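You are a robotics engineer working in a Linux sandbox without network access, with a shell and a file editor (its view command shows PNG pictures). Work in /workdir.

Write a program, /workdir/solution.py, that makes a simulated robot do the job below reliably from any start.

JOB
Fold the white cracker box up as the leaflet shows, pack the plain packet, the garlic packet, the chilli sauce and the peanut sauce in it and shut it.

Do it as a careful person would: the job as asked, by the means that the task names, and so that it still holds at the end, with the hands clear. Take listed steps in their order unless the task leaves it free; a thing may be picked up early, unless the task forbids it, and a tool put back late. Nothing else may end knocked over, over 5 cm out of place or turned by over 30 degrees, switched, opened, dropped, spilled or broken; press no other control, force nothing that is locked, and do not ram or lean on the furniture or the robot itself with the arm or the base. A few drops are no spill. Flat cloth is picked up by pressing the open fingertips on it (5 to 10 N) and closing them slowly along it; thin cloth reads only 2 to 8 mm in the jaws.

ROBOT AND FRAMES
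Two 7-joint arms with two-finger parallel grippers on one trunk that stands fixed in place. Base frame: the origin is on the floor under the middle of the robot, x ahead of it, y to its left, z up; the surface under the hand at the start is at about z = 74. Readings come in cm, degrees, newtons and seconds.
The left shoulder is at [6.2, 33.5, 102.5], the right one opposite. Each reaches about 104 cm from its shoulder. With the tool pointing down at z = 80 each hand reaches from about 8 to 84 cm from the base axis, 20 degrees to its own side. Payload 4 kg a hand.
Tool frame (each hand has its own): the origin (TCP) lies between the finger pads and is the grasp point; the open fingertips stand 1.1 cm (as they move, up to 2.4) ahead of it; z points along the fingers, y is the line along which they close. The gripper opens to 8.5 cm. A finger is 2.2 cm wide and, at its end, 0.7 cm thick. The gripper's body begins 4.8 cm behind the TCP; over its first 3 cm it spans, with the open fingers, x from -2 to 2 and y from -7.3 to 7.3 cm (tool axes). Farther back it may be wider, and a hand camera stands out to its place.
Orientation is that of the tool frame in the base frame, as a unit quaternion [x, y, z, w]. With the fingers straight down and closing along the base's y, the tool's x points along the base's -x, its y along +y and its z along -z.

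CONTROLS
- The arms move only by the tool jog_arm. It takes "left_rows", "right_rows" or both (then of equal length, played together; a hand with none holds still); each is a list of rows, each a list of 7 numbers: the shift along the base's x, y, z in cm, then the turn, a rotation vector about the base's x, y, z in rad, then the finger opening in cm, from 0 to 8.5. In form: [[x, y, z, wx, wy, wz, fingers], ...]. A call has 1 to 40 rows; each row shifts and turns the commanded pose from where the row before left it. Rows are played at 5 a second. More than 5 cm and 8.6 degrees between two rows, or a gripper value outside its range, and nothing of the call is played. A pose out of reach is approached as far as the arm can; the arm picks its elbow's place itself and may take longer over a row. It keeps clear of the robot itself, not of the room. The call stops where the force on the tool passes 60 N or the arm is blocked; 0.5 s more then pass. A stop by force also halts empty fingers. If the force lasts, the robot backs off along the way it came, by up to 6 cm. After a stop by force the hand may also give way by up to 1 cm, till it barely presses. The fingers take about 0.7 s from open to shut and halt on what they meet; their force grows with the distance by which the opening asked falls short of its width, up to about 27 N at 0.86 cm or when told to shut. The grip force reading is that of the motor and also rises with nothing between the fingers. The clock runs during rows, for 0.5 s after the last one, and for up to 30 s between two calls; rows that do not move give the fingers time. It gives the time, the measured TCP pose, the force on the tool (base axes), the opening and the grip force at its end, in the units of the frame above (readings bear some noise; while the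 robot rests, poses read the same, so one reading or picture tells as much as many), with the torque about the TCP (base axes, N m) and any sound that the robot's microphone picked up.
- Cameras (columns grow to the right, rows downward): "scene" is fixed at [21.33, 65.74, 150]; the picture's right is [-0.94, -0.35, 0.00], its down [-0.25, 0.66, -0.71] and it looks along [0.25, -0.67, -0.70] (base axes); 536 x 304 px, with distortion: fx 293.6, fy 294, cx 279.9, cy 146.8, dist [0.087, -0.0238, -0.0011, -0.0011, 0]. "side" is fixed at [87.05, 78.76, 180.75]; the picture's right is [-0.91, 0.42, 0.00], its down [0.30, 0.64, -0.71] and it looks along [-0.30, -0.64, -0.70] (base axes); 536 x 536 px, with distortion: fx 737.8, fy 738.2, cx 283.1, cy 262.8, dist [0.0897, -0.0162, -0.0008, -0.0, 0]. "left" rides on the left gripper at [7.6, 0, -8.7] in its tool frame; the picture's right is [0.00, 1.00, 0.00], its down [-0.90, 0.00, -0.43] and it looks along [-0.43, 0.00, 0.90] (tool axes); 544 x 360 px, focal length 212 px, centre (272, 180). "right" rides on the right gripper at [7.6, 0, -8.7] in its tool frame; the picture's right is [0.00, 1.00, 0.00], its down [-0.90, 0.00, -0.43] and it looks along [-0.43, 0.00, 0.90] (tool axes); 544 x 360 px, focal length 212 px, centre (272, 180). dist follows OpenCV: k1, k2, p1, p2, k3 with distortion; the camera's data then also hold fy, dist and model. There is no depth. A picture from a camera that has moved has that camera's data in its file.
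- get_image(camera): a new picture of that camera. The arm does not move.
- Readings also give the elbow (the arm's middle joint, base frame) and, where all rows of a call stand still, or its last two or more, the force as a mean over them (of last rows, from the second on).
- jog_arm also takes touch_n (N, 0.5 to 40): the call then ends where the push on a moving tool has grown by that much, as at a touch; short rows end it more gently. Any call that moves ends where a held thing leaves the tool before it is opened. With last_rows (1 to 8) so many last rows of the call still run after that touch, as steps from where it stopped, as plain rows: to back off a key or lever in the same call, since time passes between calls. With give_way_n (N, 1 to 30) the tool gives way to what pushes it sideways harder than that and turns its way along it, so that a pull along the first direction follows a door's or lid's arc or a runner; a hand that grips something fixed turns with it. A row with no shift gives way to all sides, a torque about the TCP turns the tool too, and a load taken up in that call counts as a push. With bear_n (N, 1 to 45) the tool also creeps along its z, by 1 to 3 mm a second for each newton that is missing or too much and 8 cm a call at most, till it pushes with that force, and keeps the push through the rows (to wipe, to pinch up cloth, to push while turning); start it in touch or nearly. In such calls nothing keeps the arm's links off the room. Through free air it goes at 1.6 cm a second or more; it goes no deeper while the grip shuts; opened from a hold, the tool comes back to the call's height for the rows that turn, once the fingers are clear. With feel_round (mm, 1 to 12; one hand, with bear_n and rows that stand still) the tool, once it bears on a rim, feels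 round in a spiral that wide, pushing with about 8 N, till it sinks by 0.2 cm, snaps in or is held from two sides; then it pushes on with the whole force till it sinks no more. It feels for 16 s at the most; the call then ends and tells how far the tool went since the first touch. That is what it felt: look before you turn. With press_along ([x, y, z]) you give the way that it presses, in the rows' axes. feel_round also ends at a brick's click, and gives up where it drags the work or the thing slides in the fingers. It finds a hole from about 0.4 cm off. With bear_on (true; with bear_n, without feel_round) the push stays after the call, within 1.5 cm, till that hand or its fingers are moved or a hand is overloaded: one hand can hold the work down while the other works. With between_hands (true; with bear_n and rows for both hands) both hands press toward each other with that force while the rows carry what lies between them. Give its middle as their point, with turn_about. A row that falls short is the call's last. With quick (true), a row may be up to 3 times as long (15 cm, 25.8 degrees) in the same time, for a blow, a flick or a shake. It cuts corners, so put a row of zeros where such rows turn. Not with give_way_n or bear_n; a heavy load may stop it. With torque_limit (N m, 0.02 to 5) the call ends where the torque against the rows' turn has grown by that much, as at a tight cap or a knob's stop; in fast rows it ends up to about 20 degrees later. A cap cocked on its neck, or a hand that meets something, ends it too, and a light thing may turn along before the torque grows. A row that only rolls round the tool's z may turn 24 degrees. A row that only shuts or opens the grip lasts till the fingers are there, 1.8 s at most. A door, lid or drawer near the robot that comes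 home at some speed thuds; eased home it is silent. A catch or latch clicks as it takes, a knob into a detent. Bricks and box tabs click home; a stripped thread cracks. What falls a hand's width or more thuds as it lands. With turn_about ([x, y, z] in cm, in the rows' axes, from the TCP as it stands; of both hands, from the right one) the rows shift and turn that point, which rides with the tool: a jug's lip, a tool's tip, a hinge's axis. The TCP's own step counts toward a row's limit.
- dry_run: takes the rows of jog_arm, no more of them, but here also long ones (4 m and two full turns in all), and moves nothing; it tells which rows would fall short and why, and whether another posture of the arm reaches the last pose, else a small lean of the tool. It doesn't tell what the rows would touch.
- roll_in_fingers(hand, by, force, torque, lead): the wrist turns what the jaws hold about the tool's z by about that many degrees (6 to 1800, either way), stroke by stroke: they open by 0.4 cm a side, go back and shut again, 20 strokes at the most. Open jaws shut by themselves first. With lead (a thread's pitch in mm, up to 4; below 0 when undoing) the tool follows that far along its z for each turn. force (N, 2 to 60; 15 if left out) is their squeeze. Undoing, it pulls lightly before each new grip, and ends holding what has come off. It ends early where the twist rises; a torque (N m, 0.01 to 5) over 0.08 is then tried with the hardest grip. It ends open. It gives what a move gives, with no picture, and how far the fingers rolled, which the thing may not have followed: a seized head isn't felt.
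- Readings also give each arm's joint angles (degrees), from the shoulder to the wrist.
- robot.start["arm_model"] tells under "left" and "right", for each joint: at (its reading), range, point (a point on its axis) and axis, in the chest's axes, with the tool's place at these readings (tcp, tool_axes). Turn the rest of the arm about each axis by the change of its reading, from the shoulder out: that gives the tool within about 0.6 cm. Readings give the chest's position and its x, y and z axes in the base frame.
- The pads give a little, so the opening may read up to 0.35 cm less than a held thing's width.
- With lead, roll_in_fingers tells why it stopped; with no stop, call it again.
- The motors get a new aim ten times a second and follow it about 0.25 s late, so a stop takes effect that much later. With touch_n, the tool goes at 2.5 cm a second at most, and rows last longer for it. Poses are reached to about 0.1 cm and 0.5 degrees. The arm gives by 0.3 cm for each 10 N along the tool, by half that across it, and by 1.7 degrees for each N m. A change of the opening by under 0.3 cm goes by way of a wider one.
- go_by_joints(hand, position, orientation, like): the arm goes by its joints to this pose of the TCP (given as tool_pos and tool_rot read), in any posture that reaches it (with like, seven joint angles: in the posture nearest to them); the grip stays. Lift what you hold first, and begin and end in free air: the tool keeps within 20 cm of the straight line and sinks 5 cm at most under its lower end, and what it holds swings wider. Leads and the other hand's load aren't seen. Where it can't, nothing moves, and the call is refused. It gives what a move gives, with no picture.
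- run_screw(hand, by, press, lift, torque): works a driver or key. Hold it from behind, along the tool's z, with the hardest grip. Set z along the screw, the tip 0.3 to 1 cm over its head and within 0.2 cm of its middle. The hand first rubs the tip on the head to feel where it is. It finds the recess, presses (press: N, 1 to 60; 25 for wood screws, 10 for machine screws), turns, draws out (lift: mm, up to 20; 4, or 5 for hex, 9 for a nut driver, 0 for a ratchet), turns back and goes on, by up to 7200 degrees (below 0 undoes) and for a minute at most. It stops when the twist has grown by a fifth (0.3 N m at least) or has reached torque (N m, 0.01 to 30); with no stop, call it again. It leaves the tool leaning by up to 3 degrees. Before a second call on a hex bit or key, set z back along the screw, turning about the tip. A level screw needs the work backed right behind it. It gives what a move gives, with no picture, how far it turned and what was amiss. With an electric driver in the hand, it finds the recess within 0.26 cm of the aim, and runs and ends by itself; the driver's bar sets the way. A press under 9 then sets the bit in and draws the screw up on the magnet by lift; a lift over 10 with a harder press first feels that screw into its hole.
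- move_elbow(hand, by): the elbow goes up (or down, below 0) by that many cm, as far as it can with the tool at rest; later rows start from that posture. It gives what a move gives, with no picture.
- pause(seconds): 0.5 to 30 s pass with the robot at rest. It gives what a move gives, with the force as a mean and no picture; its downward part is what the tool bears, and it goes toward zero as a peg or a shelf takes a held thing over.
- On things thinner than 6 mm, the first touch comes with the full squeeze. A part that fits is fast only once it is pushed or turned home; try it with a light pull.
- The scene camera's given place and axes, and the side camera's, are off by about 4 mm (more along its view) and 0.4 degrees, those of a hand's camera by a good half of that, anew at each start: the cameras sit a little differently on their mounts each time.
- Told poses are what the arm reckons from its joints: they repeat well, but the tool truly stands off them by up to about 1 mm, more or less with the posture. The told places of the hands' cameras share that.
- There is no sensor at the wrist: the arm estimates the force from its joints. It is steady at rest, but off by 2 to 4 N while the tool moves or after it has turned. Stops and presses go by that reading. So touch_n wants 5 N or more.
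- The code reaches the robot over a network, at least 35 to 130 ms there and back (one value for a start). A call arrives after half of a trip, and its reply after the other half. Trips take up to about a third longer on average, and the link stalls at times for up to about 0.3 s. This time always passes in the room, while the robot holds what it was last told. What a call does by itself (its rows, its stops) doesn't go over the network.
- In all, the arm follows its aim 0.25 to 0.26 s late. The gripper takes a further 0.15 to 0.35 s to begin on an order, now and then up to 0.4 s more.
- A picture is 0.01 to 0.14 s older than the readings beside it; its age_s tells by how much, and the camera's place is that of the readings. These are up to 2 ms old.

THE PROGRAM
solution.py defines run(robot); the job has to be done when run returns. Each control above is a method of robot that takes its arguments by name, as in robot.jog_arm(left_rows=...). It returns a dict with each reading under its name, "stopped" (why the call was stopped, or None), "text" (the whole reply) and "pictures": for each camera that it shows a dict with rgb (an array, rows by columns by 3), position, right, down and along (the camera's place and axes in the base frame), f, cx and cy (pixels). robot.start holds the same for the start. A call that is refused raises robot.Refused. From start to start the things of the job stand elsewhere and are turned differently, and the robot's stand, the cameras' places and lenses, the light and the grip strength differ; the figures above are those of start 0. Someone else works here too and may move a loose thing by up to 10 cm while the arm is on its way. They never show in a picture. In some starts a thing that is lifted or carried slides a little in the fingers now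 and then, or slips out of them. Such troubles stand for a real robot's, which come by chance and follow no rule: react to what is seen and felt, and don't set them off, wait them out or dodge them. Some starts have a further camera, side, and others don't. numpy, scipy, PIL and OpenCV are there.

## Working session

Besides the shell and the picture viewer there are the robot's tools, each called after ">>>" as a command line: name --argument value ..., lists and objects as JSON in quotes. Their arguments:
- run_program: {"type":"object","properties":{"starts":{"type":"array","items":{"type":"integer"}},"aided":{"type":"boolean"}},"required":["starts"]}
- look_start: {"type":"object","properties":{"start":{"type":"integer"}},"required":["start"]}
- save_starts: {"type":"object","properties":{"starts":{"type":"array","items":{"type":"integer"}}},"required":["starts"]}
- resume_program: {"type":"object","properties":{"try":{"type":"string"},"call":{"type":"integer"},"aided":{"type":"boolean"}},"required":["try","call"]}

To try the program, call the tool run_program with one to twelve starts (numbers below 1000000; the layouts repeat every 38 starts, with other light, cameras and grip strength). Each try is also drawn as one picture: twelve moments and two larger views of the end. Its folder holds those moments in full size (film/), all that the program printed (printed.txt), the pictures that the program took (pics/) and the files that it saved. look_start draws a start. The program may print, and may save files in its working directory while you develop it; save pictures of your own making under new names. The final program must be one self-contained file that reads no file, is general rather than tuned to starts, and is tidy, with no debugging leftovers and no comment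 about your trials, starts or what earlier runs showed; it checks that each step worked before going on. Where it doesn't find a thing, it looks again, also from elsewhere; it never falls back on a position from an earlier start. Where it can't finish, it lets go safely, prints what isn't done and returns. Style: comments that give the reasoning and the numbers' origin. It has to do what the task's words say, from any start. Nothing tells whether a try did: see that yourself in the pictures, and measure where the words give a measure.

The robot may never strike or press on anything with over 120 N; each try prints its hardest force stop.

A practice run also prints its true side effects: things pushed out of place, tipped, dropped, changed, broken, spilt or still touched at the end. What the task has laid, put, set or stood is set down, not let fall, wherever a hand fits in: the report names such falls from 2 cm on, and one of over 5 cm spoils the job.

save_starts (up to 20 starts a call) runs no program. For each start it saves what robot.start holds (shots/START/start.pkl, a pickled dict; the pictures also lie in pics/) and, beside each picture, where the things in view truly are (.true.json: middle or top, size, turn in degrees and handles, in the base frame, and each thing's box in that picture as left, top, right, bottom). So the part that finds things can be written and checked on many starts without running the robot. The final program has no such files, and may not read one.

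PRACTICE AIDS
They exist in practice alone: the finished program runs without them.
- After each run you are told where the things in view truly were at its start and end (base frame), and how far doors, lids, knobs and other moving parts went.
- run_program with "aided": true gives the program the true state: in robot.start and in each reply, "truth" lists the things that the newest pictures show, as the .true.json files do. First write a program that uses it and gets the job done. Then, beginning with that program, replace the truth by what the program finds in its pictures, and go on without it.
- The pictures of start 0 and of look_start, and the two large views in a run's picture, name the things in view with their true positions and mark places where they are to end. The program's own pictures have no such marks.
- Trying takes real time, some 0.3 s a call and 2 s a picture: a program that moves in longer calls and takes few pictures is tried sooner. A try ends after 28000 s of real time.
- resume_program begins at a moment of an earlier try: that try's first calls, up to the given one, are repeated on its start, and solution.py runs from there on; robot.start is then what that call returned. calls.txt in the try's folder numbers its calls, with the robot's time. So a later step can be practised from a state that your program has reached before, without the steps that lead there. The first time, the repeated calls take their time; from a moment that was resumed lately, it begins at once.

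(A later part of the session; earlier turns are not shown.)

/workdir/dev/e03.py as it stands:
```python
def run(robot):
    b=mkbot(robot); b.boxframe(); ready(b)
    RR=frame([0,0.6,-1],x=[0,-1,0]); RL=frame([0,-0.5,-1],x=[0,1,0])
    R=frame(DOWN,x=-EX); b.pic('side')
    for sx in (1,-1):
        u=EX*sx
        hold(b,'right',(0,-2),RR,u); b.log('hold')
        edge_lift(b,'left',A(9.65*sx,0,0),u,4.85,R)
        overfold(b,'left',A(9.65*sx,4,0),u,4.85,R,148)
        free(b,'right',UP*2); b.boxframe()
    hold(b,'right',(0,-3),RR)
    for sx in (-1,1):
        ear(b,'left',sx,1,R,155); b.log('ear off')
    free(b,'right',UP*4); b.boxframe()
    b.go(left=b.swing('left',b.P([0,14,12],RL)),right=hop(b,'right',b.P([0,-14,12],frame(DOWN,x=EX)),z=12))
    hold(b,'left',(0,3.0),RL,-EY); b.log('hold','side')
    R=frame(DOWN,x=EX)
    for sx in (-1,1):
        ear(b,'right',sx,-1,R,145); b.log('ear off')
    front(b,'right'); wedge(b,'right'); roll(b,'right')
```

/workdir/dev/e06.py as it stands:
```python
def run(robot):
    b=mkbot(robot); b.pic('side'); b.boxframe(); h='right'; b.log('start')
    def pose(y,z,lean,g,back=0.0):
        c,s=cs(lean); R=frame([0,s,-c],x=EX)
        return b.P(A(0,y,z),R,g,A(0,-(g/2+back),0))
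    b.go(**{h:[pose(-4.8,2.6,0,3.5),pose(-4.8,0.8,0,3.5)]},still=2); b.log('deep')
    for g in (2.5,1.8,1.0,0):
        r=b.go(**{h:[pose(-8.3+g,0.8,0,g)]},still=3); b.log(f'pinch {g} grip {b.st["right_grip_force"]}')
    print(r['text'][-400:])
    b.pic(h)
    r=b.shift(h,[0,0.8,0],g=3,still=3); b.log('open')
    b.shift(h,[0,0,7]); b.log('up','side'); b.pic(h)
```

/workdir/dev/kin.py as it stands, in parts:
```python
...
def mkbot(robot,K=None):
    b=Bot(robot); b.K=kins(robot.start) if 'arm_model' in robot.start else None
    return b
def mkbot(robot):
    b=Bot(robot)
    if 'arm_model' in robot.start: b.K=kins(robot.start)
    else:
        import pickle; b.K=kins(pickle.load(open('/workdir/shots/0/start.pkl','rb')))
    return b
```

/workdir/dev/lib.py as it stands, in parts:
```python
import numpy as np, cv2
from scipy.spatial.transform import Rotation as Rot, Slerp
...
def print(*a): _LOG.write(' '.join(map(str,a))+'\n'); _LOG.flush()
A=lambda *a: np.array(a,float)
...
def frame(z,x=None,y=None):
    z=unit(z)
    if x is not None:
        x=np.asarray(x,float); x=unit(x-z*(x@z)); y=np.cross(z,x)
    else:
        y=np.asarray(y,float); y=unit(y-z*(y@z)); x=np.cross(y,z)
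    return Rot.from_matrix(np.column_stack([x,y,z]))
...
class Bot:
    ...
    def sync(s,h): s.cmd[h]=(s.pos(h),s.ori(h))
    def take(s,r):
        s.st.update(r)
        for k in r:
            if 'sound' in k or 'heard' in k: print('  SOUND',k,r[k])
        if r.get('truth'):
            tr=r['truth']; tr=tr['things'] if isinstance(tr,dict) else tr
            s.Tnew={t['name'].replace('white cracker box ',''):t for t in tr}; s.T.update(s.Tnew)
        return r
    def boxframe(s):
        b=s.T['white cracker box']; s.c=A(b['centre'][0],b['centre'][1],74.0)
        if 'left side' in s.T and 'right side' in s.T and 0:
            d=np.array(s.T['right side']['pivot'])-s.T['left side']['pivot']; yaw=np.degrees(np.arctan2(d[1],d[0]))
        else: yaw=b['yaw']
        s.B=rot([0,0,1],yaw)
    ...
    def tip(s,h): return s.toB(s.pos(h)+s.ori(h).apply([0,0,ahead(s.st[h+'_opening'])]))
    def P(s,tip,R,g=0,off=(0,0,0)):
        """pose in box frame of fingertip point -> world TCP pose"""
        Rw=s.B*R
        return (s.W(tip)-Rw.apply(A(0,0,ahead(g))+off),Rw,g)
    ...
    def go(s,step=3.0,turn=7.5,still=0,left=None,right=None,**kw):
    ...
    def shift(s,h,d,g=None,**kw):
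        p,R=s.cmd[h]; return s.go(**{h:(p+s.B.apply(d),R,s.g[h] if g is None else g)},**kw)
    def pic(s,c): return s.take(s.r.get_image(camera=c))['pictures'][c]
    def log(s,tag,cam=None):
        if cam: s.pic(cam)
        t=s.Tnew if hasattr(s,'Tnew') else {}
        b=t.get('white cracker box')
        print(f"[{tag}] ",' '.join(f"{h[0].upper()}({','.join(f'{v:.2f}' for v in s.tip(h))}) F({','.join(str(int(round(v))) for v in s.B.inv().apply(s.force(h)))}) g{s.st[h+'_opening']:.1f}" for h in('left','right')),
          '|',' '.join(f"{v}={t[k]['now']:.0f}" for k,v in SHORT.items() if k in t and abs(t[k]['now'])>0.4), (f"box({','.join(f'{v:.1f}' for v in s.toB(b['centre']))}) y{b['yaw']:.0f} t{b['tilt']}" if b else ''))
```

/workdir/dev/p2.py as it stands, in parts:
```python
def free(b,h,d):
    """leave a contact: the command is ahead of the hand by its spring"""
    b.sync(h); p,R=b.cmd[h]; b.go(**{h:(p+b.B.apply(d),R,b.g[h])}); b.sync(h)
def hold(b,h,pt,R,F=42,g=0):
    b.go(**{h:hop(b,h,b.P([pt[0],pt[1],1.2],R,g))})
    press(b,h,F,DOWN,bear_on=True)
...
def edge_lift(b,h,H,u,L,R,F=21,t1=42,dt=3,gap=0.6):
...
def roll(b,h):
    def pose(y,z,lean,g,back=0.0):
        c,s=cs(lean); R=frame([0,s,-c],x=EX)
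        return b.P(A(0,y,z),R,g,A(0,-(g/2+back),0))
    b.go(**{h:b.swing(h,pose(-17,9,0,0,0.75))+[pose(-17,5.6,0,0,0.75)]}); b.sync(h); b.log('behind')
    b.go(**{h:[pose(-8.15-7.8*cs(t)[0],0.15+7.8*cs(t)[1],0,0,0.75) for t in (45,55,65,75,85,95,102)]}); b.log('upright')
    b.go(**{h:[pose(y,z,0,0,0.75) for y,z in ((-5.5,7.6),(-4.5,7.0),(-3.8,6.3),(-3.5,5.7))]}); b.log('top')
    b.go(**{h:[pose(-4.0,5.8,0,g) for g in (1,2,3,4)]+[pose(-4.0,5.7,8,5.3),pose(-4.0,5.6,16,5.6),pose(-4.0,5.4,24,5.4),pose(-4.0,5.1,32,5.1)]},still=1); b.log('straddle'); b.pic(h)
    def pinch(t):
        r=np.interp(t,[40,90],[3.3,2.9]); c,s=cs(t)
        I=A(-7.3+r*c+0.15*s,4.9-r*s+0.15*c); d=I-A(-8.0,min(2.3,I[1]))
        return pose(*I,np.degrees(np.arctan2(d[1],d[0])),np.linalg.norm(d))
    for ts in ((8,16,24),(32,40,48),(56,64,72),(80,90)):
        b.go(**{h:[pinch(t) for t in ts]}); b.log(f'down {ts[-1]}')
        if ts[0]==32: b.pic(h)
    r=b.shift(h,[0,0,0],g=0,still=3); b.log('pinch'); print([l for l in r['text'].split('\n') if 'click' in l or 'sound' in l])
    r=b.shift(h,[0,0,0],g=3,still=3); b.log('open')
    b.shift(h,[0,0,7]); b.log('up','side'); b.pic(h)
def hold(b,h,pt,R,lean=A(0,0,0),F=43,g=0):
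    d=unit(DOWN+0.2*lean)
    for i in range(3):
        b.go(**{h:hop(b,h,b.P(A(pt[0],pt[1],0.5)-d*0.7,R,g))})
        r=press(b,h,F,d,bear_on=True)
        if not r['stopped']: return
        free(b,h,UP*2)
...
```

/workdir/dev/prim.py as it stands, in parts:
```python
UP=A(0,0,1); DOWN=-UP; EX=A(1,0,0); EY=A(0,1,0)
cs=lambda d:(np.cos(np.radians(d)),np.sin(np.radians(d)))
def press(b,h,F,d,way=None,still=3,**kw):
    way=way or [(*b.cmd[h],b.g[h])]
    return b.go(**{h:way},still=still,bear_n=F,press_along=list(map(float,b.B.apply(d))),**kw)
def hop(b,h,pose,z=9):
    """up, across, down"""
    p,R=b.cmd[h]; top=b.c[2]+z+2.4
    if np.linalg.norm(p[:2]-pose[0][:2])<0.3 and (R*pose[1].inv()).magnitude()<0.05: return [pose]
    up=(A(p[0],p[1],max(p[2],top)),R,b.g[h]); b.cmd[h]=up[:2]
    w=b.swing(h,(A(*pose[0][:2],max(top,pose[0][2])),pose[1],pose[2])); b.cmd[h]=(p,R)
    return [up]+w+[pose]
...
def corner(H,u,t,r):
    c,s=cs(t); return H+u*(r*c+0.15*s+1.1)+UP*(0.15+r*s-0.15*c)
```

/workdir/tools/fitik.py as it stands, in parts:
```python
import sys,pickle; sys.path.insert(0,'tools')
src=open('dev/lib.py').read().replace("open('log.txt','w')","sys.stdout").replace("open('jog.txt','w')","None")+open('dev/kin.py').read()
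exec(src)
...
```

```bash
cd /workdir; cat >> dev/p2.py <<'E'
def overfold(b,h,H,u,L,R,t1,F,r=3.8,z0=0.6,dwell=28):
    def side(t): c,s=cs(t); return H+u*(L*c+0.15*s+1.1)+UP*np.interp(t,[40,88],[z0,r])
    first=side(0)+u*0.3
    p=b.tip(h)
    way=[b.P(A(first[0],first[1],p[2]),R),b.P(first,R)]
    way+=[b.P(side(t),R) for t in np.arange(25,91,9)]+[b.P(corner(H,u,t,r),R) for t in np.linspace(100,t1,int((t1-100)/10)+2)]
    b.go(**{h:way}); b.log('over')
    c,s=cs(t1); press(b,h,F,-u*s+UP*c,still=dwell); b.log('pressed')
    free(b,h,UP*2.5+u*0.5); q=b.tip(h)
    b.go(**{h:[b.P(q+UP*2.0+u*1.5,R),b.P(H+u*2.0+UP*7,R)]}); b.sync(h); b.log('off')
def ear(b,h,sx,sy,R,t1,alpha=90,r=3.6,z=1.3,dwell=4):
    u=EX*sx; H=A(sx*(9.65+z/np.tan(np.radians(alpha))),sy*7.8,z)
    def at(t):
        c,s=cs(t); e=EY*sy*c-u*s; m=-EY*sy*s-u*c
        return H+r*e-(0.15+abs(m[0])*1.1+abs(m[1])*0.9)*m
    first=H+u*6.6+EY*sy*2.2
    b.go(**{h:hop(b,h,b.P(first,R),z=7)+[b.P(at(t),R) for t in np.linspace(-30,t1,12)]},still=1); b.log('ear')
    b.take(b.r.pause(seconds=dwell))
    b.go(**{h:[b.P(at(t1)-u*1.5+UP*1,R),b.P(at(t1)-u*2+UP*6,R)]}); b.sync(h)
def front(b,h):
    R=frame(DOWN,x=EY)
    edge_lift(b,h,A(0,-8.15,0),-EY,10.0,R,F=13,t1=30,dt=1.5)
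def roll(b,h):
    def pose(y,z,lean,g,back=0.0):
        c,s=cs(lean); R=frame([0,s,-c],x=EX)
        return b.P(A(0,y,z),R,g,A(0,-(g/2+back),0))
    b.go(**{h:b.swing(h,pose(-17,9,0,0,0.75))+[pose(-17,5.6,0,0,0.75)]}); b.sync(h); b.log('behind')
    b.go(**{h:[pose(-8.15-7.8*cs(t)[0],0.15+7.8*cs(t)[1],0,0,0.75) for t in (45,55,65,75,85,95,102)]}); b.log('upright')
    b.go(**{h:[pose(y,z,0,0,0.75) for y,z in ((-5.5,7.6),(-4.5,7.0),(-3.8,6.3),(-3.5,5.7))]}); b.log('top')
    b.go(**{h:[pose(-4.0,5.8,0,g) for g in (1,2,3,4)]+[pose(-4.0,5.7,8,5.3),pose(-4.0,5.6,16,5.6),pose(-4.0,5.4,24,5.4),pose(-4.0,5.1,32,5.1)]},still=1); b.log('straddle')
    def pinch(t):
        r=np.interp(t,[40,90],[3.3,2.9]); c,s=cs(t)
        I=A(-7.3+r*c+0.15*s,4.9-r*s+0.15*c); d=I-A(-8.0,min(2.3,I[1]))
        return pose(*I,np.degrees(np.arctan2(d[1],d[0])),np.linalg.norm(d))
    for ts in ((8,16,24),(32,40,48),(56,64,72)):
        b.go(**{h:[pinch(t) for t in ts]}); b.log(f'down {ts[-1]}')
    b.go(**{h:[pose(-5.8,1.2,0,2.5)]},still=1); b.log('deep')
    for g in (1.8,1.0,0):
        r=b.go(**{h:[pose(-8.2+max(g,0.9),1.2,0,g)]},still=3); b.log(f'pinch {g} grip {b.st["right_grip_force"]}')
    b.pic(h)
    r=b.shift(h,[0,0.3,0],g=3,still=3); b.log('open')
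    b.shift(h,[0,0,7]); b.log('up','side'); b.pic(h)
E
sed -i 's/4.85,R,148)/4.85,R,160,25)/' dev/e03.py; ./mk prim.py p2.py e03.py
```

```text
(no output)
```

>>> run_program --starts '[0]' --aided true

```text
start 0: the program ran to its end; ended at 177 s after 71 calls; force stops 0; side effects: order box is still touched; picture: runs/030_start0/film.png
truly, at the start (base frame, cm): white cracker box middle [42.6, 1.0, 74.1], turned 7.0 degrees; plain packet middle [37.1, -39.3, 75.7], turned -35.0 degrees; white cracker box inside top [42.6, 1.2, 74.3], turned 7.0 degrees; garlic packet middle [51.4, -29.9, 75.7], turned 180.0 degrees; chilli sauce middle [38.8, -28.4, 75.7], turned 44.0 degrees; peanut sauce middle [59.7, -17.4, 75.7], turned 169.0 degrees; white cracker box left side middle [30.6, -0.6, 74.1], turned to -0.0 degrees (shut 90.0, open 0.0); white cracker box back wall middle [41.2, 11.5, 74.1], turned to -0.0 degrees (shut 90.0, open 0.0); white cracker box left back ear middle [29.3, 9.9, 74.1], turned to 0.0 degrees (shut 90.0, open 0.0); white cracker box front wall middle [44.0, -9.5, 74.1], turned to -0.0 degrees (shut 90.0, open 0.0); white cracker box left front ear middle [32.0, -11.2, 74.1], turned to -0.0 degrees (shut 90.0, open 0.0); white cracker box wall top middle [44.3, -12.2, 74.1], turned to -0.0 degrees (shut 90.0, open 0.0); white cracker box right side middle [54.6, 2.5, 74.1], turned to 0.0 degrees (shut 90.0, open 0.0); white cracker box lid middle [39.9, 21.4, 74.1], turned to -0.0 degrees (shut 90.0, open 0.0); white cracker box right back ear middle [53.2, 13.0, 74.1], turned to 0.0 degrees (shut 90.0, open 0.0); white cracker box left lid wing middle [28.9, 20.3, 74.1], turned to 0.0 degrees (shut 90.0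, open 0.0)
truly, at the end (base frame, cm): white cracker box middle [43.2, 0.9, 74.1], turned 7.0 degrees; plain packet middle [37.1, -39.3, 75.7], turned -35.0 degrees; white cracker box inside top [43.2, 1.0, 74.3], turned 7.0 degrees; garlic packet middle [51.4, -29.9, 75.7], turned 180.0 degrees; chilli sauce middle [38.8, -28.4, 75.7], turned 44.0 degrees; peanut sauce middle [59.7, -17.4, 75.7], turned 169.0 degrees; white cracker box inner wall middle [44.3, -8.1, 80.0], turned to 36.5 degrees (shut 90.0, open 0.0); white cracker box back wall middle [42.0, 11.4, 74.2], turned to 0.5 degrees (shut 90.0, open 0.0); white cracker box wall top middle [44.6, -10.1, 78.3], turned to 55.7 degrees (shut 90.0, open 0.0); white cracker box right back ear middle [49.2, 9.6, 76.5], turned to 86.8 degrees (shut 90.0, open 0.0); white cracker box left back ear middle [35.4, 7.8, 76.5], turned to 89.6 degrees (shut 90.0, open 0.0); white cracker box front wall middle [44.4, -8.7, 76.0], turned to 51.7 degrees (shut 90.0, open 0.0); white cracker box right side middle [52.8, 2.0, 76.6], turned to 90.6 degrees (shut 90.0, open 0.0); white cracker box left front ear middle [37.5, -7.8, 76.5], turned to 87.8 degrees (shut 90.0, open 0.0); white cracker box left side middle [33.7, -0.3, 76.6], turned to 90.6 degrees (shut 90.0, open 0.0); white cracker box right front ear middle [50.9, -6.2, 76.5], turned to 87.8 degrees (shut 90.0, open 0.0)
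truly, parts that move: white cracker box left side turns from 90 (shut) to 0 (open) degrees: -0 at the start, -0 to 161.1 on the way, 90.6 at the end; white cracker box back wall turns from 90 (shut) to 0 (open) degrees: -0 at the start, -0 to 0.5 on the way, 0.5 at the end; white cracker box left back ear turns from 90 (shut) to 0 (open) degrees: 0 at the start, -78.9 to 154.8 on the way, 89.6 at the end; white cracker box front wall turns from 90 (shut) to 0 (open) degrees: -0 at the start, -0 to 91 on the way, 51.7 at the end; white cracker box left front ear turns from 90 (shut) to 0 (open) degrees: -0 at the start, -78.9 to 144 on the way, 87.8 at the end; white cracker box wall top turns from 90 (shut) to 0 (open) degrees: -0 at the start, -0 to 98.2 on the way, 55.7 at the end; white cracker box right side turns from 90 (shut) to 0 (open) degrees: 0 at the start, 0 to 161.4 on the way, 90.6 at the end; white cracker box lid turns from 90 (shut) to 0 (open) degrees: -0 at the start, -0.2 to -0 on the way, -0.2 at the end
```

```bash
cd /workdir; ./lg
```

```text
runs/030_start0
03:01:16
byj right [  54.   16.   40.  100.  -11.   68. -101.] [52.4, 15.3, 38.4, 100.5, -10.3, 67.6, -101.1] None
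[hold]  L(1.83,20.91,23.57) F(0,1,0) R(-0.08,-1.98,0.82) F(-12,-7,40) |  box(0.0,0.0,0.1) y7 t0
[down]  L(16.20,0.01,0.01) F(1,1,2) R(-0.04,-1.96,0.81) F(-11,-7,42) |  box(0.1,-0.0,0.1) y7 t0
[bear]  L(15.60,0.06,0.32) F(19,-1,-1) R(-0.04,-1.95,0.81) F(-12,-7,42) | RS=4 box(0.1,-0.0,0.1) y7 t0
[lifted]  L(13.32,0.16,4.15) F(12,2,11) R(-0.06,-1.91,0.82) F(-11,-6,41) | RS=59 box(0.0,0.1,0.1) y8 t0
  !short left 1.5 1.7 
[free]  L(16.31,0.06,4.12) F(0,1,-1) R(-0.05,-1.90,0.82) F(-11,-6,42) | RS=26 box(0.0,0.1,0.1) y8 t0
  !short left 1.2 0.6 
[over]  L(7.92,4.04,2.60) F(5,4,14) R(-0.02,-1.89,0.82) F(-10,-5,41) | RS=141 RFE=-12 RBE=-12 box(0.0,0.1,0.1) y8 t0
[pressed]  L(7.24,4.01,1.43) F(2,7,27) R(-0.00,-1.89,0.82) F(-10,-4,41) | RS=161 RFE=-79 RBE=-79 box(0.0,0.1,0.1) y8 t0
  !short left 1.6 0.3 
[off]  L(11.65,4.04,6.87) F(-1,0,-1) R(0.00,-1.87,0.81) F(-11,-4,41) | RS=93 RFE=-43 RBE=-43 box(0.1,0.1,0.1) y8 t0
  !short right 2.0 0.7 
[hold]  L(11.61,3.74,6.84) F(0,1,-1) R(-0.01,-2.03,0.83) F(-1,-5,39) | RS=93 RFE=-43 RBE=-43 box(0.0,0.0,0.1) y8 t0
[down]  L(-16.20,-0.04,-0.03) F(0,1,1) R(-0.01,-2.03,0.82) F(-1,-6,42) | RS=93 RFE=-43 RBE=-43 box(0.0,0.0,0.1) y8 t0
[bear]  L(-15.27,0.15,-0.02) F(-18,3,3) R(0.20,-2.01,0.80) F(1,-5,43) | RS=93 RFE=-43 RBE=-43 box(0.3,-0.0,0.1) y8 t0
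[lifted]  L(-13.05,-0.02,3.29) F(-9,2,3) R(0.43,-1.95,0.83) F(4,-3,43) | LS=56 RS=93 RFE=-43 RBE=-43 box(0.5,0.0,0.1) y7 t0
[free]  L(-16.77,0.03,4.24) F(1,1,0) R(0.42,-1.95,0.83) F(4,-4,43) | LS=24 RS=93 RFE=-43 RBE=-43 box(0.5,0.0,0.1) y7 t0
[over]  L(-7.48,3.92,2.33) F(-7,3,16) R(0.43,-1.95,0.83) F(5,-3,43) | LS=143 RS=93 LFE=-14 RFE=-43 LBE=-14 RBE=-43 box(0.5,0.0,0.1) y7 t0
[pressed]  L(-6.89,3.91,1.38) F(-7,5,22) R(0.44,-1.96,0.83) F(5,-3,42) | LS=161 RS=93 LFE=-79 RFE=-43 LBE=-79 RBE=-43 box(0.5,0.0,0.1) y7 t0
[off]  L(-11.65,4.06,6.93) F(0,0,-2) R(0.44,-1.95,0.83) F(4,-3,42) | LS=93 RS=93 LFE=-43 RFE=-43 LBE=-43 RBE=-43 box(0.5,0.0,0.1) y7 t0
  !short right 2.1 1.3 
[ear]  L(-6.70,5.10,1.30) F(1,1,-1) R(-0.20,-2.94,0.82) F(-5,-6,43) | LS=88 RS=93 LFE=-42 RFE=-43 LBE=155 box(0.1,0.1,0.1) y7 t0
[ear off]  L(-4.62,5.11,7.27) F(0,0,-1) R(-0.17,-2.92,0.82) F(-5,-5,43) | LS=86 RS=93 LFE=-42 RFE=-43 LBE=90 RBE=-43 box(0.2,0.1,0.1) y7 t0
[ear]  L(6.75,5.18,1.29) F(-2,1,0) R(-0.16,-2.91,0.82) F(-6,-5,44) | LS=86 RS=89 LFE=-42 RFE=-43 LBE=90 RBE=151 box(0.2,0.1,0.1) y7 t0
[ear off]  L(4.76,5.24,7.37) F(-1,0,-2) R(-0.14,-2.88,0.81) F(-6,-6,44) | LS=86 RS=86 LFE=-42 RFE=-43 LBE=90 RBE=87 box(0.2,0.1,0.1) y7 t0
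  !short right 2.0 0.8 
[hold]  L(0.14,2.85,0.72) F(-9,14,39) R(0.07,-13.94,12.04) F(1,1,0) | LS=86 RS=86 LFE=-42 LBE=90 RBE=87 box(0.0,0.0,0.1) y7 t0
[ear]  L(0.21,2.74,0.70) F(-8,14,40) R(-6.25,-5.79,1.34) F(2,-2,1) | LS=89 RS=86 LFE=144 LBE=90 RBE=87 box(0.1,-0.1,0.1) y7 t0
[ear off]  L(0.27,2.69,0.70) F(-8,12,39) R(-4.16,-5.78,7.28) F(1,1,1) | LS=86 RS=86 LFE=83 LBE=90 RBE=87 box(0.1,-0.2,0.1) y7 t0
[ear]  L(0.29,2.64,0.70) F(-8,12,40) R(6.21,-5.65,1.24) F(1,1,1) | LS=86 RS=89 LFE=83 RFE=143 LBE=90 RBE=87 box(0.2,-0.2,0.1) y7 t0
[ear off]  L(0.30,2.62,0.71) F(-7,12,39) R(4.24,-5.69,7.30) F(2,1,0) | LS=86 RS=86 LFE=83 RFE=83 LBE=90 RBE=87 box(0.2,-0.2,0.1) y7 t0
[down]  L(0.32,2.60,0.70) F(-8,13,41) R(-0.02,-19.77,0.01) F(2,1,3) | LS=86 RS=86 LFE=83 RFE=82 LBE=90 RBE=87 box(0.2,-0.3,0.1) y7 t0
[bear]  L(0.32,2.60,0.70) F(-8,13,42) R(-0.02,-19.59,0.04) F(1,-13,4) | LS=86 RS=86 LFE=83 RFE=82 LBE=90 RBE=87 box(0.2,-0.3,0.1) y7 t0
[lifted]  L(0.34,2.60,0.70) F(-7,12,42) R(-0.02,-17.50,5.00) F(3,-7,3) | LS=86 RS=86 LFE=83 RFE=82 LBE=90 RBE=87 FW=9 WT=32 IW=14 box(0.2,-0.3,0.1) y7 t0
[free]  L(0.34,2.59,0.71) F(-8,12,42) R(0.00,-21.18,5.97) F(1,2,0) | LS=86 RS=86 LFE=83 RFE=82 LBE=90 RBE=87 WT=10 IW=-0 box(0.2,-0.3,0.1) y7 t0
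[under]  L(0.40,2.71,0.70) F(-7,13,43) R(0.05,-16.66,0.84) F(2,-2,2) | LS=86 RS=86 LFE=83 RFE=82 LBE=90 RBE=87 FW=12 WT=26 IW=9 box(0.3,-0.1,0.1) y7 t0
[wedge 98]  L(0.40,2.70,0.70) F(-6,13,43) R(0.07,-8.17,8.00) F(1,-2,3) | LS=85 RS=85 LFE=90 RFE=90 LBE=90 RBE=87 FW=90 WT=20 IW=5 box(0.3,-0.2,0.1) y7 t0
[off]  L(0.40,2.69,0.70) F(-6,12,42) R(-0.02,-17.17,10.00) F(0,2,1) | LS=85 RS=85 LFE=83 RFE=82 LBE=90 RBE=87 FW=42 WT=12 IW=1 box(0.3,-0.2,0.1) y7 t0
[behind]  L(0.42,2.66,0.70) F(-6,13,42) R(-0.02,-17.71,5.60) F(2,2,1) | LS=85 RS=85 LFE=83 RFE=82 LBE=90 RBE=87 FW=42 WT=12 IW=1 box(0.3,-0.2,0.1) y7 t0
[upright]  L(0.42,2.65,0.70) F(-6,12,42) R(0.06,-7.39,7.85) F(0,-4,1) | LS=85 RS=85 LFE=91 RFE=91 LBE=90 RBE=87 FW=91 WT=25 IW=8 box(0.3,-0.2,0.1) y7 t0
[top]  L(0.43,2.63,0.72) F(-6,12,41) R(0.10,-4.28,5.95) F(1,-3,5) | LS=85 RS=85 LFE=98 RFE=98 LBE=90 RBE=87 FW=91 WT=66 IW=14 box(0.3,-0.2,0.1) y7 t0
[straddle]  L(0.43,2.62,0.72) F(-7,13,42) R(0.11,-6.25,3.96) F(3,2,5) g5.2 | LS=87 RS=87 LFE=94 RFE=94 LBE=90 RBE=87 FW=89 WT=78 IW=10 box(0.3,-0.2,0.1) y7 t0
[down 24]  L(0.43,2.62,0.72) F(-7,13,41) R(0.09,-6.41,3.17) F(0,-3,7) g4.2 | LS=90 RS=90 LFE=94 RFE=94 LBE=90 RBE=87 FW=91 WT=94 IW=14 box(0.3,-0.2,0.1) y7 t0
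[down 48]  L(0.44,2.62,0.72) F(-7,13,42) R(0.06,-6.85,2.65) F(1,-5,6) g3.2 | LS=91 RS=91 LFE=93 RFE=93 LBE=90 RBE=87 FW=91 WT=98 IW=33 box(0.3,-0.2,0.1) y7 t0
[down 72]  L(0.44,2.61,0.72) F(-6,13,42) R(0.07,-7.44,2.41) F(0,-3,8) g2.1 | LS=91 RS=91 LFE=92 RFE=92 LBE=90 RBE=87 FW=91 WT=98 IW=55 box(0.3,-0.2,0.1) y7 t0
[deep]  L(0.44,2.61,0.72) F(-6,13,42) R(0.15,-7.16,1.51) F(1,0,7) g2.6 | LS=91 RS=91 LFE=91 RFE=91 LBE=90 RBE=87 FW=90 WT=98 IW=54 box(0.3,-0.2,0.1) y7 t0
[pinch 1.8 grip 13.4]  L(0.45,2.60,0.72) F(-6,12,42) R(0.15,-7.41,1.45) F(1,0,5) g2.3 | LS=91 RS=91 LFE=90 RFE=90 LBE=90 RBE=87 FW=89 WT=97 IW=62 box(0.3,-0.2,0.1) y7 t0
[pinch 1.0 grip 22.8]  L(0.45,2.60,0.72) F(-5,12,42) R(0.15,-7.49,1.46) F(3,3,3) g2.2 | LS=91 RS=91 LFE=90 RFE=90 LBE=90 RBE=87 FW=89 WT=93 IW=68 box(0.3,-0.2,0.1) y7 t0
[pinch 0 grip 22.5]  L(0.45,2.59,0.72) F(-5,12,42) R(0.15,-7.51,1.46) F(1,-1,8) g2.1 | LS=91 RS=91 LFE=90 RFE=90 LBE=90 RBE=87 FW=89 WT=92 IW=69 box(0.3,-0.2,0.1) y7 t0
[open]  L(0.45,2.58,0.72) F(-5,12,42) R(-0.01,-7.04,1.30) F(1,1,2) g3.1 | LS=91 RS=91 LFE=90 RFE=90 LBE=90 RBE=87 FW=89 WT=91 IW=58 box(0.3,-0.2,0.1) y7 t0
[up]  L(0.46,2.58,0.72) F(-5,11,42) R(0.03,-7.06,8.25) F(1,1,0) g3.0 | LS=91 RS=91 LFE=88 RFE=88 LBE=90 RBE=87 FW=52 WT=56 IW=36 BW=0 box(0.3,-0.2,0.1) y7 t0
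```

```bash
cd /workdir; tail -16 runs/030_start0/calls.txt | cut -c1-150; cat > dev/e06.py <<'E'
def run(robot):
    b=mkbot(robot); b.pic('side'); b.boxframe(); h='right'; b.log('start')
    def pose(y,z,lean,g,back=0.0):
        c,s=cs(lean); R=frame([0,s,-c],x=EX)
        return b.P(A(0,y,z),R,g,A(0,-(g/2+back),0))
    def snd(r): return [l for l in r['text'].split('\n') if 'click' in l or 'sound' in l or 'hear' in l]
    b.go(**{h:[pose(-5.0,1.8,0,3.3),pose(-5.0,0.6,0,3.3)]},still=1); b.log('deep')
    r=b.go(**{h:[pose(-6.2,0.55,0,2.1)]},still=2); b.log(f'pinch grip {b.st["right_grip_force"]}')
    r=b.go(**{h:[pose(-7.7,0.5,0,0)]},still=5); b.log(f'pinch grip {b.st["right_grip_force"]} {snd(r)}')
    for i in range(3):
        if b.st['right_opening']<1.2: break
        r=b.shift(h,[0,-0.15,0.2],still=2); b.log(f'lift grip {b.st["right_grip_force"]} {snd(r)}')
    b.pic(h)
    r=b.shift(h,[0,0,0],g=3,still=3); b.log(f'open {snd(r)}')
    b.shift(h,[0,0,7]); b.log('up','side'); b.pic(h)
E
./mk prim.py p2.py e06.py
```

```text
56 156.9 s jog_arm
57 159.2 s jog_arm
58 160.6 s jog_arm
59 163.8 s jog_arm
60 165.0 s jog_arm
61 166.2 s jog_arm
62 167.4 s jog_arm
63 169.0 s jog_arm
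64 171.0 s jog_arm
65 172.4 s jog_arm
66 173.8 s jog_arm
67 173.9 s get_image
68 175.3 s jog_arm
69 177.1 s jog_arm
70 177.2 s get_image
71 177.4 s get_image
```

>>> resume_program --try "030_start0" --call 62 --aided true

```text
start 0: the program ran to its end; ended at 177 s after 9 calls; force stops 0; side effects: order box is still touched; picture: runs/031_start0/film.png
truly, at the start (base frame, cm): white cracker box middle [42.6, 1.0, 74.1], turned 7.0 degrees; plain packet middle [37.1, -39.3, 75.7], turned -35.0 degrees; white cracker box inside top [42.6, 1.2, 74.3], turned 7.0 degrees; garlic packet middle [51.4, -29.9, 75.7], turned 180.0 degrees; chilli sauce middle [38.8, -28.4, 75.7], turned 44.0 degrees; peanut sauce middle [59.7, -17.4, 75.7], turned 169.0 degrees; white cracker box left side middle [30.6, -0.6, 74.1], turned to -0.0 degrees (shut 90.0, open 0.0); white cracker box back wall middle [41.2, 11.5, 74.1], turned to -0.0 degrees (shut 90.0, open 0.0); white cracker box left back ear middle [29.3, 9.9, 74.1], turned to 0.0 degrees (shut 90.0, open 0.0); white cracker box front wall middle [44.0, -9.5, 74.1], turned to -0.0 degrees (shut 90.0, open 0.0); white cracker box left front ear middle [32.0, -11.2, 74.1], turned to -0.0 degrees (shut 90.0, open 0.0); white cracker box wall top middle [44.3, -12.2, 74.1], turned to -0.0 degrees (shut 90.0, open 0.0); white cracker box right side middle [54.6, 2.5, 74.1], turned to 0.0 degrees (shut 90.0, open 0.0); white cracker box lid middle [39.9, 21.4, 74.1], turned to -0.0 degrees (shut 90.0, open 0.0); white cracker box right back ear middle [53.2, 13.0, 74.1], turned to 0.0 degrees (shut 90.0, open 0.0); white cracker box left lid wing middle [28.9, 20.3, 74.1], turned to 0.0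 degrees (shut 90.0, open 0.0)
truly, at the end (base frame, cm): white cracker box middle [43.2, 0.8, 74.1], turned 7.0 degrees; plain packet middle [37.1, -39.3, 75.7], turned -35.0 degrees; white cracker box inside top [43.2, 1.0, 74.3], turned 7.0 degrees; garlic packet middle [51.4, -29.9, 75.7], turned 180.0 degrees; chilli sauce middle [38.8, -28.4, 75.7], turned 44.0 degrees; peanut sauce middle [59.7, -17.4, 75.7], turned 169.0 degrees; white cracker box wall top middle [44.2, -6.9, 79.0], turned to 79.1 degrees (shut 90.0, open 0.0); white cracker box inner wall middle [44.1, -6.6, 76.7], turned to 99.9 degrees (shut 90.0, open 0.0); white cracker box front wall middle [44.2, -7.3, 76.6], turned to 89.5 degrees (shut 90.0, open 0.0); white cracker box back wall middle [42.0, 11.3, 74.2], turned to 0.4 degrees (shut 90.0, open 0.0); white cracker box right back ear middle [49.2, 9.6, 76.5], turned to 86.8 degrees (shut 90.0, open 0.0); white cracker box left back ear middle [35.4, 7.8, 76.5], turned to 89.6 degrees (shut 90.0, open 0.0); white cracker box left front ear middle [37.5, -7.7, 76.5], turned to 89.6 degrees (shut 90.0, open 0.0); white cracker box right front ear middle [50.8, -6.1, 76.5], turned to 89.6 degrees (shut 90.0, open 0.0); white cracker box right side middle [52.8, 2.0, 76.6], turned to 90.6 degrees (shut 90.0, open 0.0); white cracker box left side middle [33.7, -0.3, 76.6], turned to 90.6 degrees (shut 90.0, open 0.0)
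truly, parts that move: white cracker box left side turns from 90 (shut) to 0 (open) degrees: -0 at the start, -0 to 161.1 on the way, 90.6 at the end; white cracker box back wall turns from 90 (shut) to 0 (open) degrees: -0 at the start, -0 to 0.4 on the way, 0.4 at the end; white cracker box left back ear turns from 90 (shut) to 0 (open) degrees: 0 at the start, -78.9 to 154.8 on the way, 89.6 at the end; white cracker box front wall turns from 90 (shut) to 0 (open) degrees: -0 at the start, -0 to 91 on the way, 89.5 at the end; white cracker box left front ear turns from 90 (shut) to 0 (open) degrees: -0 at the start, -78.9 to 144 on the way, 89.6 at the end; white cracker box wall top turns from 90 (shut) to 0 (open) degrees: -0 at the start, -0 to 98.2 on the way, 79.1 at the end; white cracker box right side turns from 90 (shut) to 0 (open) degrees: 0 at the start, 0 to 161.4 on the way, 90.6 at the end; white cracker box lid turns from 90 (shut) to 0 (open) degrees: -0 at the start, -0.2 to -0 on the way, -0.2 at the end
```

```bash
cd /workdir; ./lg
```

```text
runs/031_start0
03:05:32
[start]  L(0.17,2.84,0.69) F(-6,13,42) R(-0.20,-7.19,2.40) F(0,-3,8) g2.1 | LS=91 RS=91 LFE=92 RFE=92 LBE=90 RBE=87 FW=91 WT=98 IW=56 box(0.0,0.0,0.1) y7 t0
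[deep]  L(0.17,2.84,0.69) F(-6,13,42) R(0.05,-6.55,0.43) F(1,-1,5) g3.4 | LS=91 RS=91 LFE=90 RFE=90 LBE=90 RBE=87 FW=90 WT=97 IW=50 box(0.0,0.0,0.1) y7 t0
[pinch grip 11.4]  L(0.18,2.82,0.69) F(-6,12,42) R(0.05,-7.01,0.29) F(4,1,3) g2.6 | LS=91 RS=91 LFE=90 RFE=90 LBE=90 RBE=87 FW=89 WT=97 IW=62 box(0.0,0.0,0.1) y7 t0
[pinch grip 22.5 []]  L(0.19,2.80,0.69) F(-6,12,42) R(0.04,-7.84,0.37) F(3,-4,5) g0.9 | LS=91 RS=91 LFE=90 RFE=90 LBE=90 RBE=87 FW=90 WT=71 IW=109 box(0.0,0.0,0.1) y7 t0
[open []]  L(0.19,2.80,0.69) F(-6,12,42) R(0.09,-7.82,0.48) F(1,2,0) g3.0 | LS=91 RS=91 LFE=90 RFE=90 LBE=90 RBE=87 FW=90 WT=79 IW=100 box(0.0,0.0,0.1) y7 t0
[up]  L(0.19,2.79,0.69) F(-6,12,42) R(-0.06,-7.42,7.31) F(2,2,0) g3.0 | LS=91 RS=91 LFE=90 RFE=90 LBE=90 RBE=87 FW=90 WT=79 IW=100 box(-0.0,-0.1,0.1) y7 t0
```

```bash
cd /workdir
tail -4 runs/031_start0/calls.txt
python3 - <<'E'
import re
s=open('dev/lib.py').read()
s=s.replace("""        for k in r:
            if 'sound' in k or 'heard' in k: print('  SOUND',k,r[k])
""","""        for l in r.get('text','').split('\\n'):
            if l and not re.match(r'(left|right|chest|time)',l): print('  TEXT',l[:150])
""").replace("import numpy as np, cv2","import re, numpy as np, cv2")
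open('dev/lib.py','w').write(s)
E
cat > dev/e06.py <<'E'
def run(robot):
    b=mkbot(robot); b.pic('side'); b.boxframe(); h='right'; b.log('start')
    R=frame(DOWN,x=EX)
    b.go(right=[b.P([0,-7.7,7],R),b.P([0,-7.7,5.8],R)],still=2)
    press(b,h,30,DOWN,still=10); b.log('seat'); free(b,h,UP*4); b.log('seated')
    free(b,'left',UP*3)
    RR=frame([0,0.55,-1],x=[0,-1,0]); R=frame(DOWN,x=-EX)
    b.go(left=hop(b,'left',b.P([8,24,10],R),z=10)); b.log('left away','side')
    for sx in (1,-1):
        u=EX*sx
        hold(b,'right',(0,16),RR,u); b.log('hold')
        edge_lift(b,'left',A(9.19*sx,19.5,0),u,4.1,R)
        overfold(b,'left',A(9.19*sx,24.5,0),u,4.1,R,165,12,r=3.2)
        free(b,'right',UP*2); b.boxframe()
    b.log('wings','side')
    hold(b,'right',(0,14.5),RR,EY); b.log('hold')
    R=frame(DOWN,x=-EY)
    edge_lift(b,'left',A(0,28.23,0),EY,4.07,R,F=23)
    overfold(b,'left',A(0,28.23,0),EY,4.07,R,170,14,r=3.2)
    free(b,'right',UP*2); b.log('flap','side')
E
./mk prim.py p2.py e06.py
```

```text
68 174.9 s jog_arm
69 176.1 s jog_arm
70 176.3 s get_image
71 176.4 s get_image
```

>>> resume_program --try "031_start0" --call 71 --aided true

```text
start 0: the program ran to its end; ended at 281 s after 46 calls; force stops 3, the hardest at 87 N; side effects: none; picture: runs/032_start0/film.png
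truly, at the start (base frame, cm): white cracker box middle [42.6, 1.0, 74.1], turned 7.0 degrees; plain packet middle [37.1, -39.3, 75.7], turned -35.0 degrees; white cracker box inside top [42.6, 1.2, 74.3], turned 7.0 degrees; garlic packet middle [51.4, -29.9, 75.7], turned 180.0 degrees; chilli sauce middle [38.8, -28.4, 75.7], turned 44.0 degrees; peanut sauce middle [59.7, -17.4, 75.7], turned 169.0 degrees; white cracker box left side middle [30.6, -0.6, 74.1], turned to -0.0 degrees (shut 90.0, open 0.0); white cracker box back wall middle [41.2, 11.5, 74.1], turned to -0.0 degrees (shut 90.0, open 0.0); white cracker box left back ear middle [29.3, 9.9, 74.1], turned to 0.0 degrees (shut 90.0, open 0.0); white cracker box front wall middle [44.0, -9.5, 74.1], turned to -0.0 degrees (shut 90.0, open 0.0); white cracker box left front ear middle [32.0, -11.2, 74.1], turned to -0.0 degrees (shut 90.0, open 0.0); white cracker box wall top middle [44.3, -12.2, 74.1], turned to -0.0 degrees (shut 90.0, open 0.0); white cracker box right side middle [54.6, 2.5, 74.1], turned to 0.0 degrees (shut 90.0, open 0.0); white cracker box lid middle [39.9, 21.4, 74.1], turned to -0.0 degrees (shut 90.0, open 0.0); white cracker box right back ear middle [53.2, 13.0, 74.1], turned to 0.0 degrees (shut 90.0, open 0.0); white cracker box left lid wing middle [28.9, 20.3, 74.1], turned to 0.0 degrees (shut 90.0, open 0.0)
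truly, at the end (base frame, cm): white cracker box middle [43.9, 1.7, 74.2], turned 6.0 degrees; plain packet middle [37.1, -39.3, 75.7], turned -35.0 degrees; white cracker box inside top [43.9, 1.9, 74.3], turned 6.0 degrees; garlic packet middle [51.4, -29.9, 75.7], turned 180.0 degrees; chilli sauce middle [38.8, -28.4, 75.7], turned 44.0 degrees; peanut sauce middle [59.7, -17.4, 75.7], turned 169.0 degrees; white cracker box back wall middle [42.8, 12.3, 74.1], turned to -0.0 degrees (shut 90.0, open 0.0); slotted post middle [38.5, 39.2, 82.0], turned -89.0 degrees; white cracker box left back ear middle [36.2, 8.9, 76.5], turned to 89.5 degrees (shut 90.0, open 0.0); white cracker box lid middle [41.8, 22.3, 74.1], turned to 0.0 degrees (shut 90.0, open 0.0); white cracker box right back ear middle [50.0, 10.4, 76.5], turned to 86.7 degrees (shut 90.0, open 0.0); white cracker box lid flap middle [40.8, 31.8, 74.2], turned to 0.1 degrees (shut 90.0, open 0.0); white cracker box right lid wing middle [50.6, 23.5, 76.0], turned to 101.1 degrees (shut 90.0, open 0.0); slotted post middle [38.5, 44.4, 82.0], turned -90.0 degrees; white cracker box left lid wing middle [30.8, 21.5, 74.5], turned to 10.7 degrees (shut 90.0, open 0.0); white cracker box left side middle [34.3, 0.8, 76.6], turned to 90.5 degrees (shut 90.0, open 0.0)
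truly, parts that move: white cracker box left side turns from 90 (shut) to 0 (open) degrees: -0 at the start, -0 to 90.6 on the way, 90.5 at the end; white cracker box back wall turns from 90 (shut) to 0 (open) degrees: -0 at the start, -0.2 to 0.4 on the way, -0 at the end; white cracker box left back ear turns from 90 (shut) to 0 (open) degrees: 0 at the start, 0 to 89.6 on the way, 89.5 at the end; white cracker box front wall turns from 90 (shut) to 0 (open) degrees: -0 at the start, -0 to 90.6 on the way, 89.4 at the end; white cracker box left front ear turns from 90 (shut) to 0 (open) degrees: -0 at the start, -0 to -0 on the way, -0 at the end; white cracker box wall top turns from 90 (shut) to 0 (open) degrees: -0 at the start, -0 to 98 on the way, 92.7 at the end; white cracker box right side turns from 90 (shut) to 0 (open) degrees: 0 at the start, 0 to 90.6 on the way, 90.6 at the end; white cracker box lid turns from 90 (shut) to 0 (open) degrees: -0 at the start, -0.4 to 0.3 on the way, 0 at the end
```

```bash
cd /workdir; ./lg | sed 's/LS=9. RS=9. LFE=90 RFE=90 LBE=90 RBE=87//'; ./pv side 2
```

```text
runs/032_start0
03:09:31
  TEXT taken
  TEXT taken
[start]  L(0.18,2.91,0.71) F(-6,12,42) R(-0.03,-7.34,7.26) F(2,1,0) g3.0 | LS=91 RS=91 LBE=90 RBE=87 FW=90 WT=79 IW=100 box(0.0,0.0,0.1) y7 t0
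  TEXT heard: click, click
[seat]  L(0.19,2.89,0.72) F(-5,11,41) R(0.02,-7.52,5.02) F(-6,0,31) | LS=91 RS=91 LBE=90 RBE=87 FW=90 WT=93 IW=86 box(0.1,-0.0,0.1) y7 t0
  !short right 1.5 0.3 
[seated]  L(0.20,2.88,0.72) F(-4,11,42) R(-0.06,-7.72,7.57) F(1,1,0) | LS=91 RS=91 LBE=90 RBE=87 FW=89 WT=93 IW=86 box(0.1,-0.0,0.1) y7 t0
  !short left 2.2 1.0 
  TEXT taken
[left away]  L(8.06,23.74,10.12) F(0,0,-1) R(0.04,-7.72,7.55) F(1,1,0) | LS=91 RS=91 RBE=87 FW=89 WT=93 IW=86 box(0.0,0.1,0.1) y7 t0
[hold]  L(8.01,23.70,10.16) F(0,1,0) R(0.20,16.19,0.79) F(-8,-7,31) | LS=91 RS=91 LBE=90 RBE=87 box(0.2,0.3,0.1) y7 t0
[down]  L(14.90,19.37,-0.01) F(0,0,1) R(0.44,16.39,0.77) F(-8,-8,41) | LS=91 RS=91 LBE=90 RBE=87 IW=86 box(0.5,0.4,0.2) y7 t0
[bear]  L(14.82,19.47,0.33) F(20,-1,-2) R(0.42,16.43,0.76) F(-9,-9,42) | LS=91 RS=91 LBE=90 RBE=87 IW=86 RW=4 box(0.6,0.4,0.2) y7 t0
[lifted]  L(11.77,19.53,2.71) F(4,2,-1) R(0.39,16.45,0.77) F(-8,-7,42) | LS=91 RS=91 LBE=90 RBE=87 IW=86 LW=0 RW=77 box(0.6,0.4,0.2) y7 t0
[free]  L(15.63,19.46,3.61) F(-1,0,-1) R(0.40,16.45,0.78) F(-9,-6,41) | LS=91 RS=91 LBE=90 RBE=87 IW=86 LW=0 RW=37 box(0.6,0.4,0.2) y7 t0
[over]  L(7.38,24.46,1.34) F(3,0,2) R(0.42,16.46,0.78) F(-9,-7,43) | LS=91 RS=91 LBE=90 RBE=87 LW=0 RW=164 box(0.6,0.5,0.2) y7 t0
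[pressed]  L(7.17,24.50,0.76) F(3,3,10) R(0.43,16.47,0.78) F(-9,-8,42) | LS=91 RS=91 LBE=90 RBE=87 LW=0 RW=172 box(0.6,0.5,0.2) y7 t0
[off]  L(11.27,24.54,6.89) F(1,0,-1) R(0.43,16.48,0.78) F(-9,-7,43) | LS=91 RS=91 LBE=90 RBE=87 LW=0 RW=101 box(0.6,0.5,0.2) y7 t0
  !short right 1.9 0.9 
[hold]  L(10.62,24.08,6.90) F(1,0,-1) R(0.24,15.71,0.77) F(-3,-9,40) | LS=91 RS=91 LBE=90 RBE=87 LW=0 RW=101 box(0.1,-0.0,0.2) y7 t0
[down]  L(-14.95,19.54,-0.02) F(0,0,0) R(0.25,15.72,0.76) F(-3,-10,43) | LS=91 RS=91 LBE=90 RBE=87 IW=86 LW=0 RW=101 box(0.1,-0.0,0.2) y7 t0
[bear]  L(-13.81,19.90,-0.06) F(-17,2,2) R(0.59,15.92,0.78) F(2,-6,41) | LS=91 RS=91 LBE=90 RBE=87 IW=86 RW=101 box(0.2,0.2,0.2) y6 t0
[lifted]  L(-11.98,20.02,2.88) F(-14,7,8) R(0.98,16.00,0.78) F(7,-3,42) | LS=91 RS=91 LBE=90 RBE=87 LW=50 RW=101 box(0.4,0.3,0.2) y6 t0
[free]  L(-15.32,19.56,3.73) F(0,1,-1) R(0.99,16.00,0.78) F(6,-5,43) | LS=91 RS=91 LBE=90 RBE=87 IW=86 LW=21 RW=101 box(0.4,0.3,0.2) y6 t0
  !short left 7.3 0.3 
[over]  L(-14.53,24.35,1.42) F(0,1,0) R(0.98,16.00,0.78) F(6,-4,41) | LS=91 RS=91 LBE=90 RBE=87 LW=21 RW=101 box(0.4,0.3,0.2) y6 t0
[pressed]  L(-13.57,24.35,-4.51) F(-15,-1,8) R(0.98,16.01,0.78) F(7,-3,42) | LS=91 RS=91 LBE=90 RBE=87 RW=101 box(0.4,0.3,0.2) y6 t0
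  !short left 8.8 0.6 
[off]  L(-14.12,24.31,-1.26) F(1,0,-1) R(0.98,16.02,0.78) F(6,-4,43) | LS=91 RS=91 LBE=90 RBE=87 LW=10 RW=101 box(0.4,0.3,0.2) y6 t0
  !short right 2.1 1.4 
  TEXT taken
[wings]  L(-14.42,23.98,-1.26) F(0,1,-1) R(0.13,15.70,0.79) F(8,1,14) | LS=91 RS=91 LBE=90 RBE=87 LW=10 RW=101 box(0.0,0.0,0.1) y6 t0
[hold]  L(-14.46,23.95,-1.24) F(0,0,-1) R(-0.52,14.49,0.75) F(-7,-13,42) | LS=91 RS=91 LBE=90 RBE=87 IW=86 LW=11 RW=101 box(0.0,0.2,0.2) y6 t0
  TEXT stops so far: 1, the hardest at 68 N
  TEXT stopped in row 25 (left hand): the force on the tool passed its limit at 68 N (the readings are from after the stop); the commanded pose is now the me
  stopped: stopped in row 25 (left hand): the force on the tool passed its limit at 68 N (the reading
  TEXT stops so far: 2, the hardest at 69 N
  TEXT stopped in row 9 (left hand): the force on the tool passed its limit at 69 N (the readings are from after the stop); the commanded pose is now the mea
  stopped: stopped in row 9 (left hand): the force on the tool passed its limit at 69 N (the readings
[down]  L(0.86,34.00,4.19) F(-2,-1,1) R(-0.26,14.51,0.86) F(2,2,1) | LBE=90 RBE=87 LW=11 RW=101 box(0.1,0.3,0.2) y6 t0
  TEXT stops so far: 2, the hardest at 69 N
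[bear]  L(0.79,30.80,4.09) F(-3,1,-4) R(-0.28,14.53,0.85) F(3,1,1) | LS=91 LBE=90 RBE=87 LW=11 RW=101 box(0.1,0.3,0.2) y6 t0
  TEXT stops so far: 2, the hardest at 69 N
[lifted]  L(0.72,22.96,6.89) F(-3,2,-4) R(-0.28,14.54,0.85) F(3,2,1) | LS=91 RS=91 LBE=90 RBE=87 LW=11 RW=101 box(0.1,0.3,0.2) y6 t0
  TEXT stops so far: 2, the hardest at 69 N
[free]  L(0.74,27.21,7.83) F(-3,1,-4) R(-0.27,14.53,0.85) F(3,1,1) | LS=91 LBE=90 RBE=87 LW=11 RW=101 box(0.1,0.3,0.2) y6 t0
  TEXT stops so far: 3, the hardest at 87 N
  TEXT stopped in row 7 (left hand): the force on the tool passed its limit at 87 N (the readings are from after the stop); the commanded pose is now the mea
  stopped: stopped in row 7 (left hand): the force on the tool passed its limit at 87 N (the readings
[over]  L(0.63,33.94,4.31) F(-2,1,2) R(-0.29,14.52,0.88) F(1,1,1) | LBE=90 RBE=87 LW=11 RW=101 box(0.2,0.3,0.2) y6 t0
  TEXT stops so far: 3, the hardest at 87 N
[pressed]  L(0.69,33.77,4.23) F(-2,-1,14) R(-0.29,14.52,0.86) F(2,2,0) | LBE=90 RBE=87 LW=11 RW=101 box(0.2,0.3,0.2) y6 t0
  TEXT stops so far: 3, the hardest at 87 N
  TEXT stops so far: 3, the hardest at 87 N
[off]  L(0.03,30.21,7.07) F(-3,1,-4) R(-0.28,14.53,0.86) F(2,1,0) | LS=90 LBE=90 RBE=87 LW=11 RW=101 box(0.2,0.3,0.2) y6 t0
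  TEXT stops so far: 3, the hardest at 87 N
  TEXT taken
[flap]  L(0.02,30.22,7.07) F(-3,2,-4) R(-0.30,14.56,2.82) F(2,1,0) | LS=90 LBE=90 RBE=87 LW=11 RW=101 box(0.2,0.3,0.2) y6 t0
['136_side.png', '151_side.png']
```

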